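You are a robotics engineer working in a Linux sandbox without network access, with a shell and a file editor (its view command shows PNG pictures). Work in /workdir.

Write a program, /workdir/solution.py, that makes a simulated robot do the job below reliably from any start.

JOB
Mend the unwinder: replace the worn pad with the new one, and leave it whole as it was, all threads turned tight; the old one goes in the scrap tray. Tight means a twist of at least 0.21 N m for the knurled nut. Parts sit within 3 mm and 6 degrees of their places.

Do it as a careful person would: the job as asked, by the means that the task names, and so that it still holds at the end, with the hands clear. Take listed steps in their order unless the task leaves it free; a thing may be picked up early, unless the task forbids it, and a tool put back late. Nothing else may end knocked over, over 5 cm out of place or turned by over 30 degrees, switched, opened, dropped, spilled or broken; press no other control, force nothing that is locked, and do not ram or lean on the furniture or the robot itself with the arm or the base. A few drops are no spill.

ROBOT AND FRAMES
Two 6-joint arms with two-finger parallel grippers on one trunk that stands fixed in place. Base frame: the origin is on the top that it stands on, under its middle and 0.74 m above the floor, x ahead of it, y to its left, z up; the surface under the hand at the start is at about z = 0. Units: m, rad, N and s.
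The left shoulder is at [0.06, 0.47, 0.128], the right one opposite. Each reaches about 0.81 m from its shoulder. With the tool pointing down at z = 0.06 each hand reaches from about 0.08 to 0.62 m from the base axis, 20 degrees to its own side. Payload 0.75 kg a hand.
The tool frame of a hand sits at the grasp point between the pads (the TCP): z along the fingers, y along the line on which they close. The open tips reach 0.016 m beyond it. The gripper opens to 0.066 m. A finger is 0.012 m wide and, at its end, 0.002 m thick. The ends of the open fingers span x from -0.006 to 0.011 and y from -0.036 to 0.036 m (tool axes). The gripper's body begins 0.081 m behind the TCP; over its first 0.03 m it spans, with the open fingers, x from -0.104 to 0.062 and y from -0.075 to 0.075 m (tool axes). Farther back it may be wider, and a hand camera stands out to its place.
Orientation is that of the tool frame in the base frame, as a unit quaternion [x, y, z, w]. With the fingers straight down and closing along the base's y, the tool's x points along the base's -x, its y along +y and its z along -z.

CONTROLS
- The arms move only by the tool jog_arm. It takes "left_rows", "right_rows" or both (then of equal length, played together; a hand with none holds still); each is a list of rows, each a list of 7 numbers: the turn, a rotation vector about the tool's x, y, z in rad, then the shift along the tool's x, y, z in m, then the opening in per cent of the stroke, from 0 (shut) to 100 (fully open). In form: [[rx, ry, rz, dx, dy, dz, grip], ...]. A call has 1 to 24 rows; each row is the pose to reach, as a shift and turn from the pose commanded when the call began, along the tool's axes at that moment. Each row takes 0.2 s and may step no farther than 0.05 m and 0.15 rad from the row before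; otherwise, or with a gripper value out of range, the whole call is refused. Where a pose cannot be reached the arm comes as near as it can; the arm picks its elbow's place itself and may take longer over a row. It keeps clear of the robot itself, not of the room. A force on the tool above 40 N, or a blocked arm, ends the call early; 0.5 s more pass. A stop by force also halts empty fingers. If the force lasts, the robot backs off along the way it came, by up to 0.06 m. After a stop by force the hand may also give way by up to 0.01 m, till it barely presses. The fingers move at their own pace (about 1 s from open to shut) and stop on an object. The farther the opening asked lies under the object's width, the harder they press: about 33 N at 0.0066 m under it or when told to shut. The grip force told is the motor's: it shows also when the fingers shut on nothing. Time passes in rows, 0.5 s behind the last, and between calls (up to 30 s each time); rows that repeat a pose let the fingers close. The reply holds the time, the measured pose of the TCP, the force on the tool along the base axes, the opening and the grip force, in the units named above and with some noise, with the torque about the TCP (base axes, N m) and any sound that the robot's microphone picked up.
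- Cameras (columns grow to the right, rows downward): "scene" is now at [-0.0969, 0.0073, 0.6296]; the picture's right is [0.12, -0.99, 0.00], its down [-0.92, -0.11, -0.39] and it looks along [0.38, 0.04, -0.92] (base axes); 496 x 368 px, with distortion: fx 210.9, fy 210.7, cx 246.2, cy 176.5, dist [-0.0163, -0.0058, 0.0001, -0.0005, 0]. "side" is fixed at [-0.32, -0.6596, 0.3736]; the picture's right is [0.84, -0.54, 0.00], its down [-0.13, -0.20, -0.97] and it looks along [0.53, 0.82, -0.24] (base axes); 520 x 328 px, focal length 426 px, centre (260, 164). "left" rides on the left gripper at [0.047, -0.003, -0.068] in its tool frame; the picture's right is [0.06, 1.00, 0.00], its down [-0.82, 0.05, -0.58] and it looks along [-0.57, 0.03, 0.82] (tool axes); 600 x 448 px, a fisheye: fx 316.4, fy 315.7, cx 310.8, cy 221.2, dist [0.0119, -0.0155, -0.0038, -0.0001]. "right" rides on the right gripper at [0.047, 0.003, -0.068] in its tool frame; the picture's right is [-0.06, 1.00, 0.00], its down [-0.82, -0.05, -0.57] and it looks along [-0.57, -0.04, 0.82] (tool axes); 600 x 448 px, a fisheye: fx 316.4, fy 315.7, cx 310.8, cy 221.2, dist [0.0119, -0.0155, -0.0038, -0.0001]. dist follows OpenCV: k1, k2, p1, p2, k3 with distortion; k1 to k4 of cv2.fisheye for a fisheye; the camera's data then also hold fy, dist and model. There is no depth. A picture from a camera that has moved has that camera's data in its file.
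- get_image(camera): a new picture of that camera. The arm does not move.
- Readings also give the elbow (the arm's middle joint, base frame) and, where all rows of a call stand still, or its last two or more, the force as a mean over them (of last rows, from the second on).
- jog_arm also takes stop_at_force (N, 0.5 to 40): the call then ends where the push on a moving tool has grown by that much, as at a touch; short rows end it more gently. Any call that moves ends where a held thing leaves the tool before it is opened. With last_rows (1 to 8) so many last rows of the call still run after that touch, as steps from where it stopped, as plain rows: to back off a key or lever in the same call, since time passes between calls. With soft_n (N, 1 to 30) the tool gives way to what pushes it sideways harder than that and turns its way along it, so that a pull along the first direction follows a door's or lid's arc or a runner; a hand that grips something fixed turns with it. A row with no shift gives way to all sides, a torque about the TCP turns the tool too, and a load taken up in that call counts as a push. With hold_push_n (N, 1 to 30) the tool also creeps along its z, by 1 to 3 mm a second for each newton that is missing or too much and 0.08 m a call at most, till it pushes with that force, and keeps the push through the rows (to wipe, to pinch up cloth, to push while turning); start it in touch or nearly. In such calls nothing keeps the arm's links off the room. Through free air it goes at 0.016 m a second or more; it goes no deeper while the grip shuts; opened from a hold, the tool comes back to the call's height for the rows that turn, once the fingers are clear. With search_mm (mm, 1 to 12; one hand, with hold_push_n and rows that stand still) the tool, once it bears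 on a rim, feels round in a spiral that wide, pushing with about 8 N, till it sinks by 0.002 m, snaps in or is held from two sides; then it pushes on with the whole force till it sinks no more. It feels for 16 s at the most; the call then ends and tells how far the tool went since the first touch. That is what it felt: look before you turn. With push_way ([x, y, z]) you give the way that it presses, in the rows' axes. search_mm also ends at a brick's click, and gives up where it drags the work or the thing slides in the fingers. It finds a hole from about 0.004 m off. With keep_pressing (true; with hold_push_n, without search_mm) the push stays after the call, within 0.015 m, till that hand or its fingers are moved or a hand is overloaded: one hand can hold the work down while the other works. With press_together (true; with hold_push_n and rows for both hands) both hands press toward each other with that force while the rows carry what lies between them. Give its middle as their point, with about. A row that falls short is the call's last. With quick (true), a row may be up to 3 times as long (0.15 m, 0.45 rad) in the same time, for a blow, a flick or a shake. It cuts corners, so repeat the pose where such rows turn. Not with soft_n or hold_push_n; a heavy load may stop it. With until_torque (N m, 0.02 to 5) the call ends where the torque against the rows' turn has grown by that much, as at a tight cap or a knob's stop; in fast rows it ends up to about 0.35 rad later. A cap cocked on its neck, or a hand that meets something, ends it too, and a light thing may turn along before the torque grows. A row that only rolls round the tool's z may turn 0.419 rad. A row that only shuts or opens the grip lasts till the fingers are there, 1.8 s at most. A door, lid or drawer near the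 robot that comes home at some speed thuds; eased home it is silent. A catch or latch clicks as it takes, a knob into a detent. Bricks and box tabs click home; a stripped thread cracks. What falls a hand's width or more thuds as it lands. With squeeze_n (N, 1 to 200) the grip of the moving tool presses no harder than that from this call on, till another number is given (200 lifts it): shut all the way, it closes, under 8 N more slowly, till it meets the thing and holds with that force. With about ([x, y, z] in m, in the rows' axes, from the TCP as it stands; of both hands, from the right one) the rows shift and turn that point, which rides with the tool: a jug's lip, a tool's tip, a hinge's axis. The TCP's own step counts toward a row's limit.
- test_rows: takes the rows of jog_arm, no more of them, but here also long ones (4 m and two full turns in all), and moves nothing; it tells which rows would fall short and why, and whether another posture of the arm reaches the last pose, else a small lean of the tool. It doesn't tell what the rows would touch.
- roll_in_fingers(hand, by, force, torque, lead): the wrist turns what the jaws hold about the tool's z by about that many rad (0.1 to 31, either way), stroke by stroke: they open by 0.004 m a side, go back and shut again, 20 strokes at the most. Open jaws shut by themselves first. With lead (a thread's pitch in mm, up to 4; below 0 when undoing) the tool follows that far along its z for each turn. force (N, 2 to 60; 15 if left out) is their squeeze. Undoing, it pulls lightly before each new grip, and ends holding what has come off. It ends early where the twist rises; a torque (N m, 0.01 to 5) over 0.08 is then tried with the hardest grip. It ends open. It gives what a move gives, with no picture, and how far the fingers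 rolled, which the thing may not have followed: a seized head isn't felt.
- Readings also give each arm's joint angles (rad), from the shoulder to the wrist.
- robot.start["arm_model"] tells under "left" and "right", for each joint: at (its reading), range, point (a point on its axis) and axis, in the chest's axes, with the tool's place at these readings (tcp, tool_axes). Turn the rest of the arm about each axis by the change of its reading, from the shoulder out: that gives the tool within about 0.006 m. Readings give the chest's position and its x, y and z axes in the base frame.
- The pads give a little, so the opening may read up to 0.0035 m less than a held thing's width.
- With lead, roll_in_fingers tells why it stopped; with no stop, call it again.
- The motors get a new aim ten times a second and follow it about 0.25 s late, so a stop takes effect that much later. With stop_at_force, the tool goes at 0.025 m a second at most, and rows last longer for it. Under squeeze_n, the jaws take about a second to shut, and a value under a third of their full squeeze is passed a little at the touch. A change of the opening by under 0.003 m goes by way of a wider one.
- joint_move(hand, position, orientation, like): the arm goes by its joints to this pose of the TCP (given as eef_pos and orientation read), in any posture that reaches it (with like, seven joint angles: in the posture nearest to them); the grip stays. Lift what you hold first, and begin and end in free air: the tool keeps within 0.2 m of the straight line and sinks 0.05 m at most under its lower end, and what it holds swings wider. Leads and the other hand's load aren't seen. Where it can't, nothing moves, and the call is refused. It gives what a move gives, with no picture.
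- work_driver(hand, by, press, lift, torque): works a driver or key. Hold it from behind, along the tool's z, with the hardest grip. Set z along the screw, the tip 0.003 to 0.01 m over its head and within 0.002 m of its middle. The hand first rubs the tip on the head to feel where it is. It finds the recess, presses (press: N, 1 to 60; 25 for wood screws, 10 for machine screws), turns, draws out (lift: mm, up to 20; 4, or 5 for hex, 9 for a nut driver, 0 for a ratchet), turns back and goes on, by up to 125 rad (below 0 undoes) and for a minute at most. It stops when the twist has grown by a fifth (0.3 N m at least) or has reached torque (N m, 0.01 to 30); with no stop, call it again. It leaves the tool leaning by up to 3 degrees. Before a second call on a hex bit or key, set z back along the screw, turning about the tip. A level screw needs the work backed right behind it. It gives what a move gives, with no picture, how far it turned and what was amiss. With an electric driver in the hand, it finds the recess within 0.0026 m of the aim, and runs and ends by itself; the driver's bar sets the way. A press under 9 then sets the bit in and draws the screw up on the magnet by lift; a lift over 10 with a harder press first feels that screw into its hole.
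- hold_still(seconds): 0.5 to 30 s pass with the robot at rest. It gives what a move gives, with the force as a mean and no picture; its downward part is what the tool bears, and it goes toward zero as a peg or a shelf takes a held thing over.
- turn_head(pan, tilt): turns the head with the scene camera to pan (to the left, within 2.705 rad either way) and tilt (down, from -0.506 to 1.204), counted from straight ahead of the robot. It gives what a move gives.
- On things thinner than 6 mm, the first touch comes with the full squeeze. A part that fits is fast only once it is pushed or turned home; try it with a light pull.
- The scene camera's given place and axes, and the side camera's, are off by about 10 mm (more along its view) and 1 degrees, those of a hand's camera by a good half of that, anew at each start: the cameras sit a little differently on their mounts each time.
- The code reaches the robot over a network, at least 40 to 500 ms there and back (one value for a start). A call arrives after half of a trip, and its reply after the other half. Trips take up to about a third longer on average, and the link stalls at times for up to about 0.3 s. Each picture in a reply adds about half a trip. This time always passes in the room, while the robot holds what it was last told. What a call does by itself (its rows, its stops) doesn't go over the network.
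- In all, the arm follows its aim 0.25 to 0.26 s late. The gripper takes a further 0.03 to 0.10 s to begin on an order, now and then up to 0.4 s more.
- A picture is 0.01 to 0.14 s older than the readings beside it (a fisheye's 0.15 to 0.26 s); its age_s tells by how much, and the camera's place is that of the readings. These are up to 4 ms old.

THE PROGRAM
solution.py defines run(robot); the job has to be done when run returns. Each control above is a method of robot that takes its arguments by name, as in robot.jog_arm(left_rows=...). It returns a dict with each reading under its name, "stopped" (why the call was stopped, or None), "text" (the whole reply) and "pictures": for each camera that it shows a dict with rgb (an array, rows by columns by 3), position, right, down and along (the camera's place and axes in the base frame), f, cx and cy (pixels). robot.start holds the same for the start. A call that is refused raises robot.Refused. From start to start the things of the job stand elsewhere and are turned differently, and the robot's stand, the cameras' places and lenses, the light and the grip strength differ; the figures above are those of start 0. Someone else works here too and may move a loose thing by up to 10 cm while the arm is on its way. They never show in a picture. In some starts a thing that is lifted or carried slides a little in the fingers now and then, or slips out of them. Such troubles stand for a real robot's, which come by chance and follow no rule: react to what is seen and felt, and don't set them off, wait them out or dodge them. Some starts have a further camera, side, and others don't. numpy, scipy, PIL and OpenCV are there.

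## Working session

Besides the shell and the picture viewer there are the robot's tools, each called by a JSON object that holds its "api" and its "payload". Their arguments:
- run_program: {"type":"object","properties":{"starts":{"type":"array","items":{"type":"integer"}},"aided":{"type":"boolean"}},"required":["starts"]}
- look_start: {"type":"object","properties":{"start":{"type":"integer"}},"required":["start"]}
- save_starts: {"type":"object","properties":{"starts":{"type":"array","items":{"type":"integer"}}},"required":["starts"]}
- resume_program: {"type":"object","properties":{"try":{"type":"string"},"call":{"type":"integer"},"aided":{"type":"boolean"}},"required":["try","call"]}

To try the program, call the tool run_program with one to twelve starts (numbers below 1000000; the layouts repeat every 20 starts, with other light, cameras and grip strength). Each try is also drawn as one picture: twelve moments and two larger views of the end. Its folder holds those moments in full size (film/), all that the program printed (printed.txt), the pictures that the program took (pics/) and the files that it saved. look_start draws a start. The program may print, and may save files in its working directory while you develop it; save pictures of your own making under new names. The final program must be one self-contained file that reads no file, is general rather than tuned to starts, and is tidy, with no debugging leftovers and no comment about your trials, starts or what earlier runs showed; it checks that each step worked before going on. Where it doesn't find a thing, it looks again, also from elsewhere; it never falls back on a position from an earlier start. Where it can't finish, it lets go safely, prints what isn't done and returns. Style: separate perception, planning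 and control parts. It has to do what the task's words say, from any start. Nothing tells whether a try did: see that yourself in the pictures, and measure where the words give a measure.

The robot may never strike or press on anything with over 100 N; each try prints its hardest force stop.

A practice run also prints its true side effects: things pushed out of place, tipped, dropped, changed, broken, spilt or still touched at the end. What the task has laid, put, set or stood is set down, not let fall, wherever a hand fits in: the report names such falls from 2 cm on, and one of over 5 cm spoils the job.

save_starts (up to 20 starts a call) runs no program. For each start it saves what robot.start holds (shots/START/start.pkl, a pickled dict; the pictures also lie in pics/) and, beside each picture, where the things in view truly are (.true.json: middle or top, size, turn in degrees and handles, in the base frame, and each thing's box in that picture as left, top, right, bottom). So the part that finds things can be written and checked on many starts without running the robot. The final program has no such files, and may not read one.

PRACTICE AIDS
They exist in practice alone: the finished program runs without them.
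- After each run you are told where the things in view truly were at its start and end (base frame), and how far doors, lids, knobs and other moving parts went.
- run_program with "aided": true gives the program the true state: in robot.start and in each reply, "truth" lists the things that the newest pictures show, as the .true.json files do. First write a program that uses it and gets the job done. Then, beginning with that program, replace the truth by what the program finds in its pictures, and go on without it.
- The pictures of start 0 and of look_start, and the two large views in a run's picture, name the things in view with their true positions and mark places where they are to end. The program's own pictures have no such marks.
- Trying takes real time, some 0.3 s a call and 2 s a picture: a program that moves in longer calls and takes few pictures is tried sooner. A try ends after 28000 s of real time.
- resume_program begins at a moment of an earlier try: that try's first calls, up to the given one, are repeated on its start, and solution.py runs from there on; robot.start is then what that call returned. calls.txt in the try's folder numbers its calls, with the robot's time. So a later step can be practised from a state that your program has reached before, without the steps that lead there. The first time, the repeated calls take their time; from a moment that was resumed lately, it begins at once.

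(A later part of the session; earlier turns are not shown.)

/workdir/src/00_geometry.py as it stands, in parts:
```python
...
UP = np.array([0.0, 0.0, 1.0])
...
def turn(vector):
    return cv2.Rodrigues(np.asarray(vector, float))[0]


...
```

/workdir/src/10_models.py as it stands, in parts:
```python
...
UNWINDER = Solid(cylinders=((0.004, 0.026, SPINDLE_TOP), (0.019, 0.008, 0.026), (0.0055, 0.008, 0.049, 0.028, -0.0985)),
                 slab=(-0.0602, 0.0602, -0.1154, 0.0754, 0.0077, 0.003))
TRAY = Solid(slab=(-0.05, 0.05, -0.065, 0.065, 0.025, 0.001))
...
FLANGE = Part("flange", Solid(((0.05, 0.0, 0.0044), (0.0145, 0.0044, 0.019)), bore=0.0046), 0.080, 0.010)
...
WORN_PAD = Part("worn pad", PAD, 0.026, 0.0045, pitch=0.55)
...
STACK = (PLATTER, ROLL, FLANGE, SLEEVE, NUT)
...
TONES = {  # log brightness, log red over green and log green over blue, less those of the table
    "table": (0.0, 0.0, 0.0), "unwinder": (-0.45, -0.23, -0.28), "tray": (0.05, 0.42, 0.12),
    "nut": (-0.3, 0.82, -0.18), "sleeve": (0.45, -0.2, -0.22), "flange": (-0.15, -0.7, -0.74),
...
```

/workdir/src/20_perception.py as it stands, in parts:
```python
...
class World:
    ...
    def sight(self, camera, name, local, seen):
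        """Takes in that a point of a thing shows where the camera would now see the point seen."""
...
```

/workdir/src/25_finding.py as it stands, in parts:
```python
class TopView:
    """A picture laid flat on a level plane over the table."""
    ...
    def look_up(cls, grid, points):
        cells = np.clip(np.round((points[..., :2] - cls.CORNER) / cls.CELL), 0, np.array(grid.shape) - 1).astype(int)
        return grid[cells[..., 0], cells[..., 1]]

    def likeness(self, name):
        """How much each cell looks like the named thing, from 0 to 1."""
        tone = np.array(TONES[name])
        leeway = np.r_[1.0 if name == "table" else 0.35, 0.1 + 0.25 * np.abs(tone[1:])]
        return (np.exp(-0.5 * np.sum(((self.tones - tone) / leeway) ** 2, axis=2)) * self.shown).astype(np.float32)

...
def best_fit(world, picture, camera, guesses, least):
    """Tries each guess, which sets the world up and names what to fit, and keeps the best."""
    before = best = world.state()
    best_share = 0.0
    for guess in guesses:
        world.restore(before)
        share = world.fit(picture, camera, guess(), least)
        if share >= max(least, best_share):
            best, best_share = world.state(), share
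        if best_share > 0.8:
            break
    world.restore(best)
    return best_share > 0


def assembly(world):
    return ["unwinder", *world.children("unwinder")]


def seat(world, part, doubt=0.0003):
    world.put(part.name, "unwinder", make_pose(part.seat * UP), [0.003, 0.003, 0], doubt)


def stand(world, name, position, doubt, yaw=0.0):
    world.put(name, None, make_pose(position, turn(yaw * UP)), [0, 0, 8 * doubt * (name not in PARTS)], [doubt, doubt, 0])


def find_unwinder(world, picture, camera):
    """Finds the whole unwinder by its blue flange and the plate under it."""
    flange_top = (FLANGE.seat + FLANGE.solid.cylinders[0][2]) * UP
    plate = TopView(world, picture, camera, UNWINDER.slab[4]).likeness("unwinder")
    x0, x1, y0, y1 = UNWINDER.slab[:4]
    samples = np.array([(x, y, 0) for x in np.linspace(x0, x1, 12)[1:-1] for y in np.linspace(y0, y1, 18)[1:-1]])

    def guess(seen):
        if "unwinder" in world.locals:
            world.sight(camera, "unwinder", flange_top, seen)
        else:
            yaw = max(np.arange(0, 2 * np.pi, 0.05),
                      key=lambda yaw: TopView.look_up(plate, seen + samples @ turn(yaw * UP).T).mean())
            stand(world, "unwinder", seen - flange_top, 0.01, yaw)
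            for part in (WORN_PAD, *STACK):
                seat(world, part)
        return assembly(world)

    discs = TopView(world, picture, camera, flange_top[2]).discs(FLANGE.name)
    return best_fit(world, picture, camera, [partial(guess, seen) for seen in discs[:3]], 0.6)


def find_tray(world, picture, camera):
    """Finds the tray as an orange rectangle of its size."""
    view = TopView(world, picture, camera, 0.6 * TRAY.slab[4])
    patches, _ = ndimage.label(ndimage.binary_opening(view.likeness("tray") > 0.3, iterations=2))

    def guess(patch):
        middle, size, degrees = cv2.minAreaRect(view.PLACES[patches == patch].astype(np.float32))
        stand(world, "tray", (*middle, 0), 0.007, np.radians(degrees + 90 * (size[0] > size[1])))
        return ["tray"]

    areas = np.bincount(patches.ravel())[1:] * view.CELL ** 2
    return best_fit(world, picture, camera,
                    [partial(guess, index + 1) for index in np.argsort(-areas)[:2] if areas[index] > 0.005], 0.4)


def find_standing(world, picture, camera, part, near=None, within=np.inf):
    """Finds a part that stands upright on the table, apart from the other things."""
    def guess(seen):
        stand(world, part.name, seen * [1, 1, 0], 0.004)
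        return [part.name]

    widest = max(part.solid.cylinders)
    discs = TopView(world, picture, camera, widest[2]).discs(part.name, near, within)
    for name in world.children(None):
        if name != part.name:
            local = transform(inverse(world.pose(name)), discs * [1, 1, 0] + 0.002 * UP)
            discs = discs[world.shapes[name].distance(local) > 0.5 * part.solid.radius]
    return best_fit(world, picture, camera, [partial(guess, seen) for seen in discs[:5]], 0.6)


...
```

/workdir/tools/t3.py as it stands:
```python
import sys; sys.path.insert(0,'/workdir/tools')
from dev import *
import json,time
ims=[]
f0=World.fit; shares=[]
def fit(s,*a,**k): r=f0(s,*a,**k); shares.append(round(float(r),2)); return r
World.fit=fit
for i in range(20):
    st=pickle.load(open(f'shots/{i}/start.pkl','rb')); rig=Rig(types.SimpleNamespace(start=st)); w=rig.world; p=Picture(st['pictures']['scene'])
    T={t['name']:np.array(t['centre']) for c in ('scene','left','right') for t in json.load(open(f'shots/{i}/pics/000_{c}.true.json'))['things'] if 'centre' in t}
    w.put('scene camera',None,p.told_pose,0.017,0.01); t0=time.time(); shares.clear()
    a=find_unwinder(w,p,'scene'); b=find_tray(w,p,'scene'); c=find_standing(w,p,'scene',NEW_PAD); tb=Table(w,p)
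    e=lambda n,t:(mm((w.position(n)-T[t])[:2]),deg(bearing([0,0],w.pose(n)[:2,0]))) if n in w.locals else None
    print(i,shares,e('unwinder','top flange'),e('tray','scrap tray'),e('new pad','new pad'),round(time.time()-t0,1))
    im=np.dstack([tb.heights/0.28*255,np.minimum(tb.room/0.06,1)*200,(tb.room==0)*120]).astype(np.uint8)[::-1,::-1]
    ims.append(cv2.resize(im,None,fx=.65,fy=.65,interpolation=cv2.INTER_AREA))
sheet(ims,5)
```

View /workdir/view/a.png

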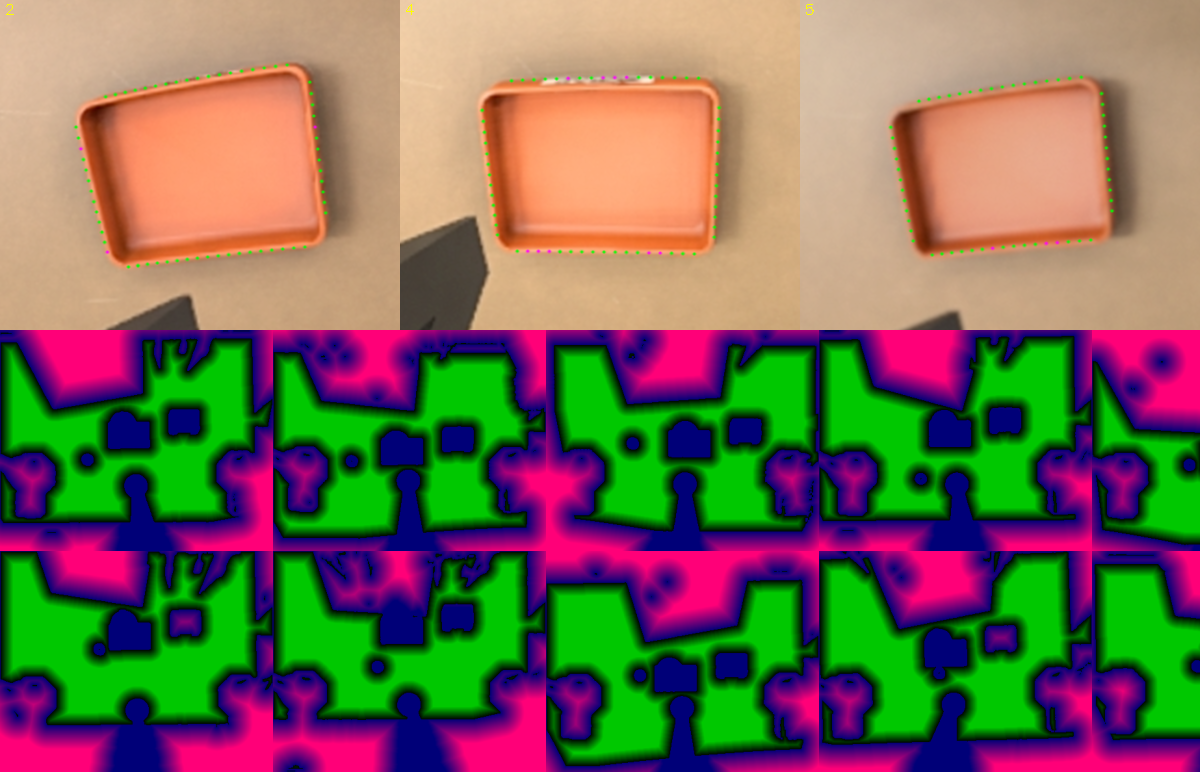

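```bash
cd /workdir && python3 - <<'E'
s=open('src/25_finding.py').read()
a=s.index("def find_unwinder"); b=s.index("def find_standing")
s=s[:a]+'''def find_unwinder(world, picture, camera):
    """Finds the whole unwinder by its blue flange and the plate under it."""
    flange_top = (FLANGE.seat + FLANGE.solid.cylinders[0][2]) * UP
    view = TopView(world, picture, camera, UNWINDER.slab[4])
    plate = view.likeness("unwinder") - view.likeness("table")
    x0, x1, y0, y1 = UNWINDER.slab[:4]
    samples = np.array([(x, y, 0) for x in np.linspace(x0, x1, 20) for y in np.linspace(y0, y1, 30)])

    def guess(seen, twist):
        if "unwinder" in world.locals:
            world.sight(camera, "unwinder", flange_top, seen)
        else:
            yaw = max(np.arange(0, 2 * np.pi, 0.04),
                      key=lambda yaw: TopView.look_up(plate, seen + samples @ turn(yaw * UP).T).mean())
            stand(world, "unwinder", seen - flange_top, 0.01, yaw + twist)
            for part in (WORN_PAD, *STACK):
                seat(world, part)
        return assembly(world)

    twists = (0,) if "unwinder" in world.locals else (0, 0.1, -0.1)
    discs = TopView(world, picture, camera, flange_top[2]).discs(FLANGE.name)
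    return best_fit(world, picture, camera, [partial(guess, seen, twist) for seen in discs[:2] for twist in twists], 0.65)


def find_tray(world, picture, camera):
    """Finds the tray as an orange rectangle of its size."""
    view = TopView(world, picture, camera, 0.6 * TRAY.slab[4])
    orange = view.shown & (view.tones[..., 1] > 0.17) & (view.tones[..., 2] > -0.08)
    patches, count = ndimage.label(ndimage.binary_opening(ndimage.binary_fill_holes(ndimage.binary_closing(orange, iterations=2))))

    def guess(middle, size, degrees):
        stand(world, "tray", (*middle, 0), 0.007, np.radians(degrees + 90 * (size[0] > size[1])))
        return ["tray"]

    boxes = [cv2.minAreaRect(view.PLACES[patches == patch].astype(np.float32)) for patch in range(1, count + 1)]
    boxes = [box for box in boxes if np.abs(np.sort(box[1]) - 2 * np.array(TRAY.slab[1:4:2])).max() < 0.025]
    return best_fit(world, picture, camera, [partial(guess, *box) for box in boxes], 0.35)


'''+s[b:]
s=s.replace("if best_share > 0.8:","if best_share > 0.9:")
open('src/25_finding.py','w').write(s)
s=open('src/10_models.py').read()
s=s.replace(''' "tray": (0.05, 0.42, 0.12),''','')
open('src/10_models.py','w').write(s)
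E
python3 tools/t3.py | awk '{print}' | sed 's/, 0.0)//g' | cut -c1-120
```

```text
0 [0.95, 0.62, 1.0] ([-1.4, 8.4], -0.3) ([-4.3, 9.3], -0.2) ([-0.1, 11.7] 0.8
1 [0.95, 0.62, 0.9, 0.0, 0.0, 0.0, 0.21] ([4.8, -17.4], -0.2) ([6.0, -17.1], 179.9) ([4.0, -19.4] 0.8
2 [0.98, 0.54, 0.84, 0.18, 0.71, 0.19, 0.21] ([8.4, -6.8], 0.4) ([11.9, -4.7], -0.1) ([8.4, -8.1] 0.8
3 [0.96, 0.54, 1.0] ([19.1, -13.9], 0.4) ([20.5, -12.2], 179.9) ([18.3, -14.9] 0.7
4 [0.92, 0.5, 0.83, 0.14, 0.2, 0.48, 0.11] ([3.3, 0.4], -0.0) ([3.5, 3.9], -0.1) ([4.4, 0.6] 0.8
5 [0.98, 0.54, 1.0] ([0.2, -2.8], -0.6) ([-2.4, -0.6], 179.7) ([1.9, -3.6] 0.6
6 [0.93, 0.75, 0.84, 0.07, 0.28, 0.16, 0.14] ([-7.5, 2.2], -0.2) ([-7.0, 3.3], -0.0) ([-7.1, 2.6] 0.8
7 [0.96, 0.54, 0.96] ([11.5, -1.7], 0.5) ([14.4, 0.8] ([11.3, -2.3] 0.7
8 [0.97, 0.54, 0.97] ([14.8, -3.5], 0.5) ([19.0, -4.0], 0.3) ([12.4, -3.6] 0.7
9 [0.97, 0.58, 1.0] ([3.3, 11.1] ([4.1, 12.4], -179.8) ([3.7, 10.8] 0.7
10 [0.97, 0.5, 1.0] ([-7.2, -0.1], -0.1) ([-7.5, 2.1], -0.0) ([-7.8, -0.8] 0.8
11 [0.95, 0.58, 1.0] ([13.2, -0.3], -0.5) ([12.8, -0.7], -0.3) ([16.2, 0.4] 0.7
12 [0.97, 0.73, 0.93] ([2.5, -16.4], -0.3) ([1.6, -17.2], 179.8) ([6.0, -15.4] 0.7
13 [0.98, 0.5, 1.0] ([-0.8, -12.6], 0.2) ([0.4, -10.6], -179.9) ([0.1, -14.5] 0.7
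14 [0.94, 0.54, 1.0] ([-6.6, -7.7], -0.1) ([-6.2, -4.5], 179.9) ([-7.6, -7.8] 0.7
15 [0.93, 0.71, 0.9, 0.32, 0.28, 0.17, 0.18] ([-17.9, -1.7], -0.0) ([-17.4, -1.3], -179.8) ([-17.8, -1.2] 0.8
16 [0.9, 0.85, 0.92, 0.58, 1.0] ([8.8, 0.5], -1.3) ([9.5, -0.3], -0.1) ([7.9, 1.9] 0.9
17 [0.95, 0.54, 0.91] ([-9.5, -1.6], -0.7) ([-11.3, -4.1], -0.0) ([-8.2, -2.2] 0.7
18 [0.92, 0.54, 0.95] ([2.8, 11.2], 1.9) ([12.9, 13.1], -179.6) ([2.4, 8.4] 0.7
19 [0.98, 0.58, 1.0] ([7.7, 5.6], -0.2) ([6.4, 5.6], 179.4) ([9.8, 6.7] 0.8
```

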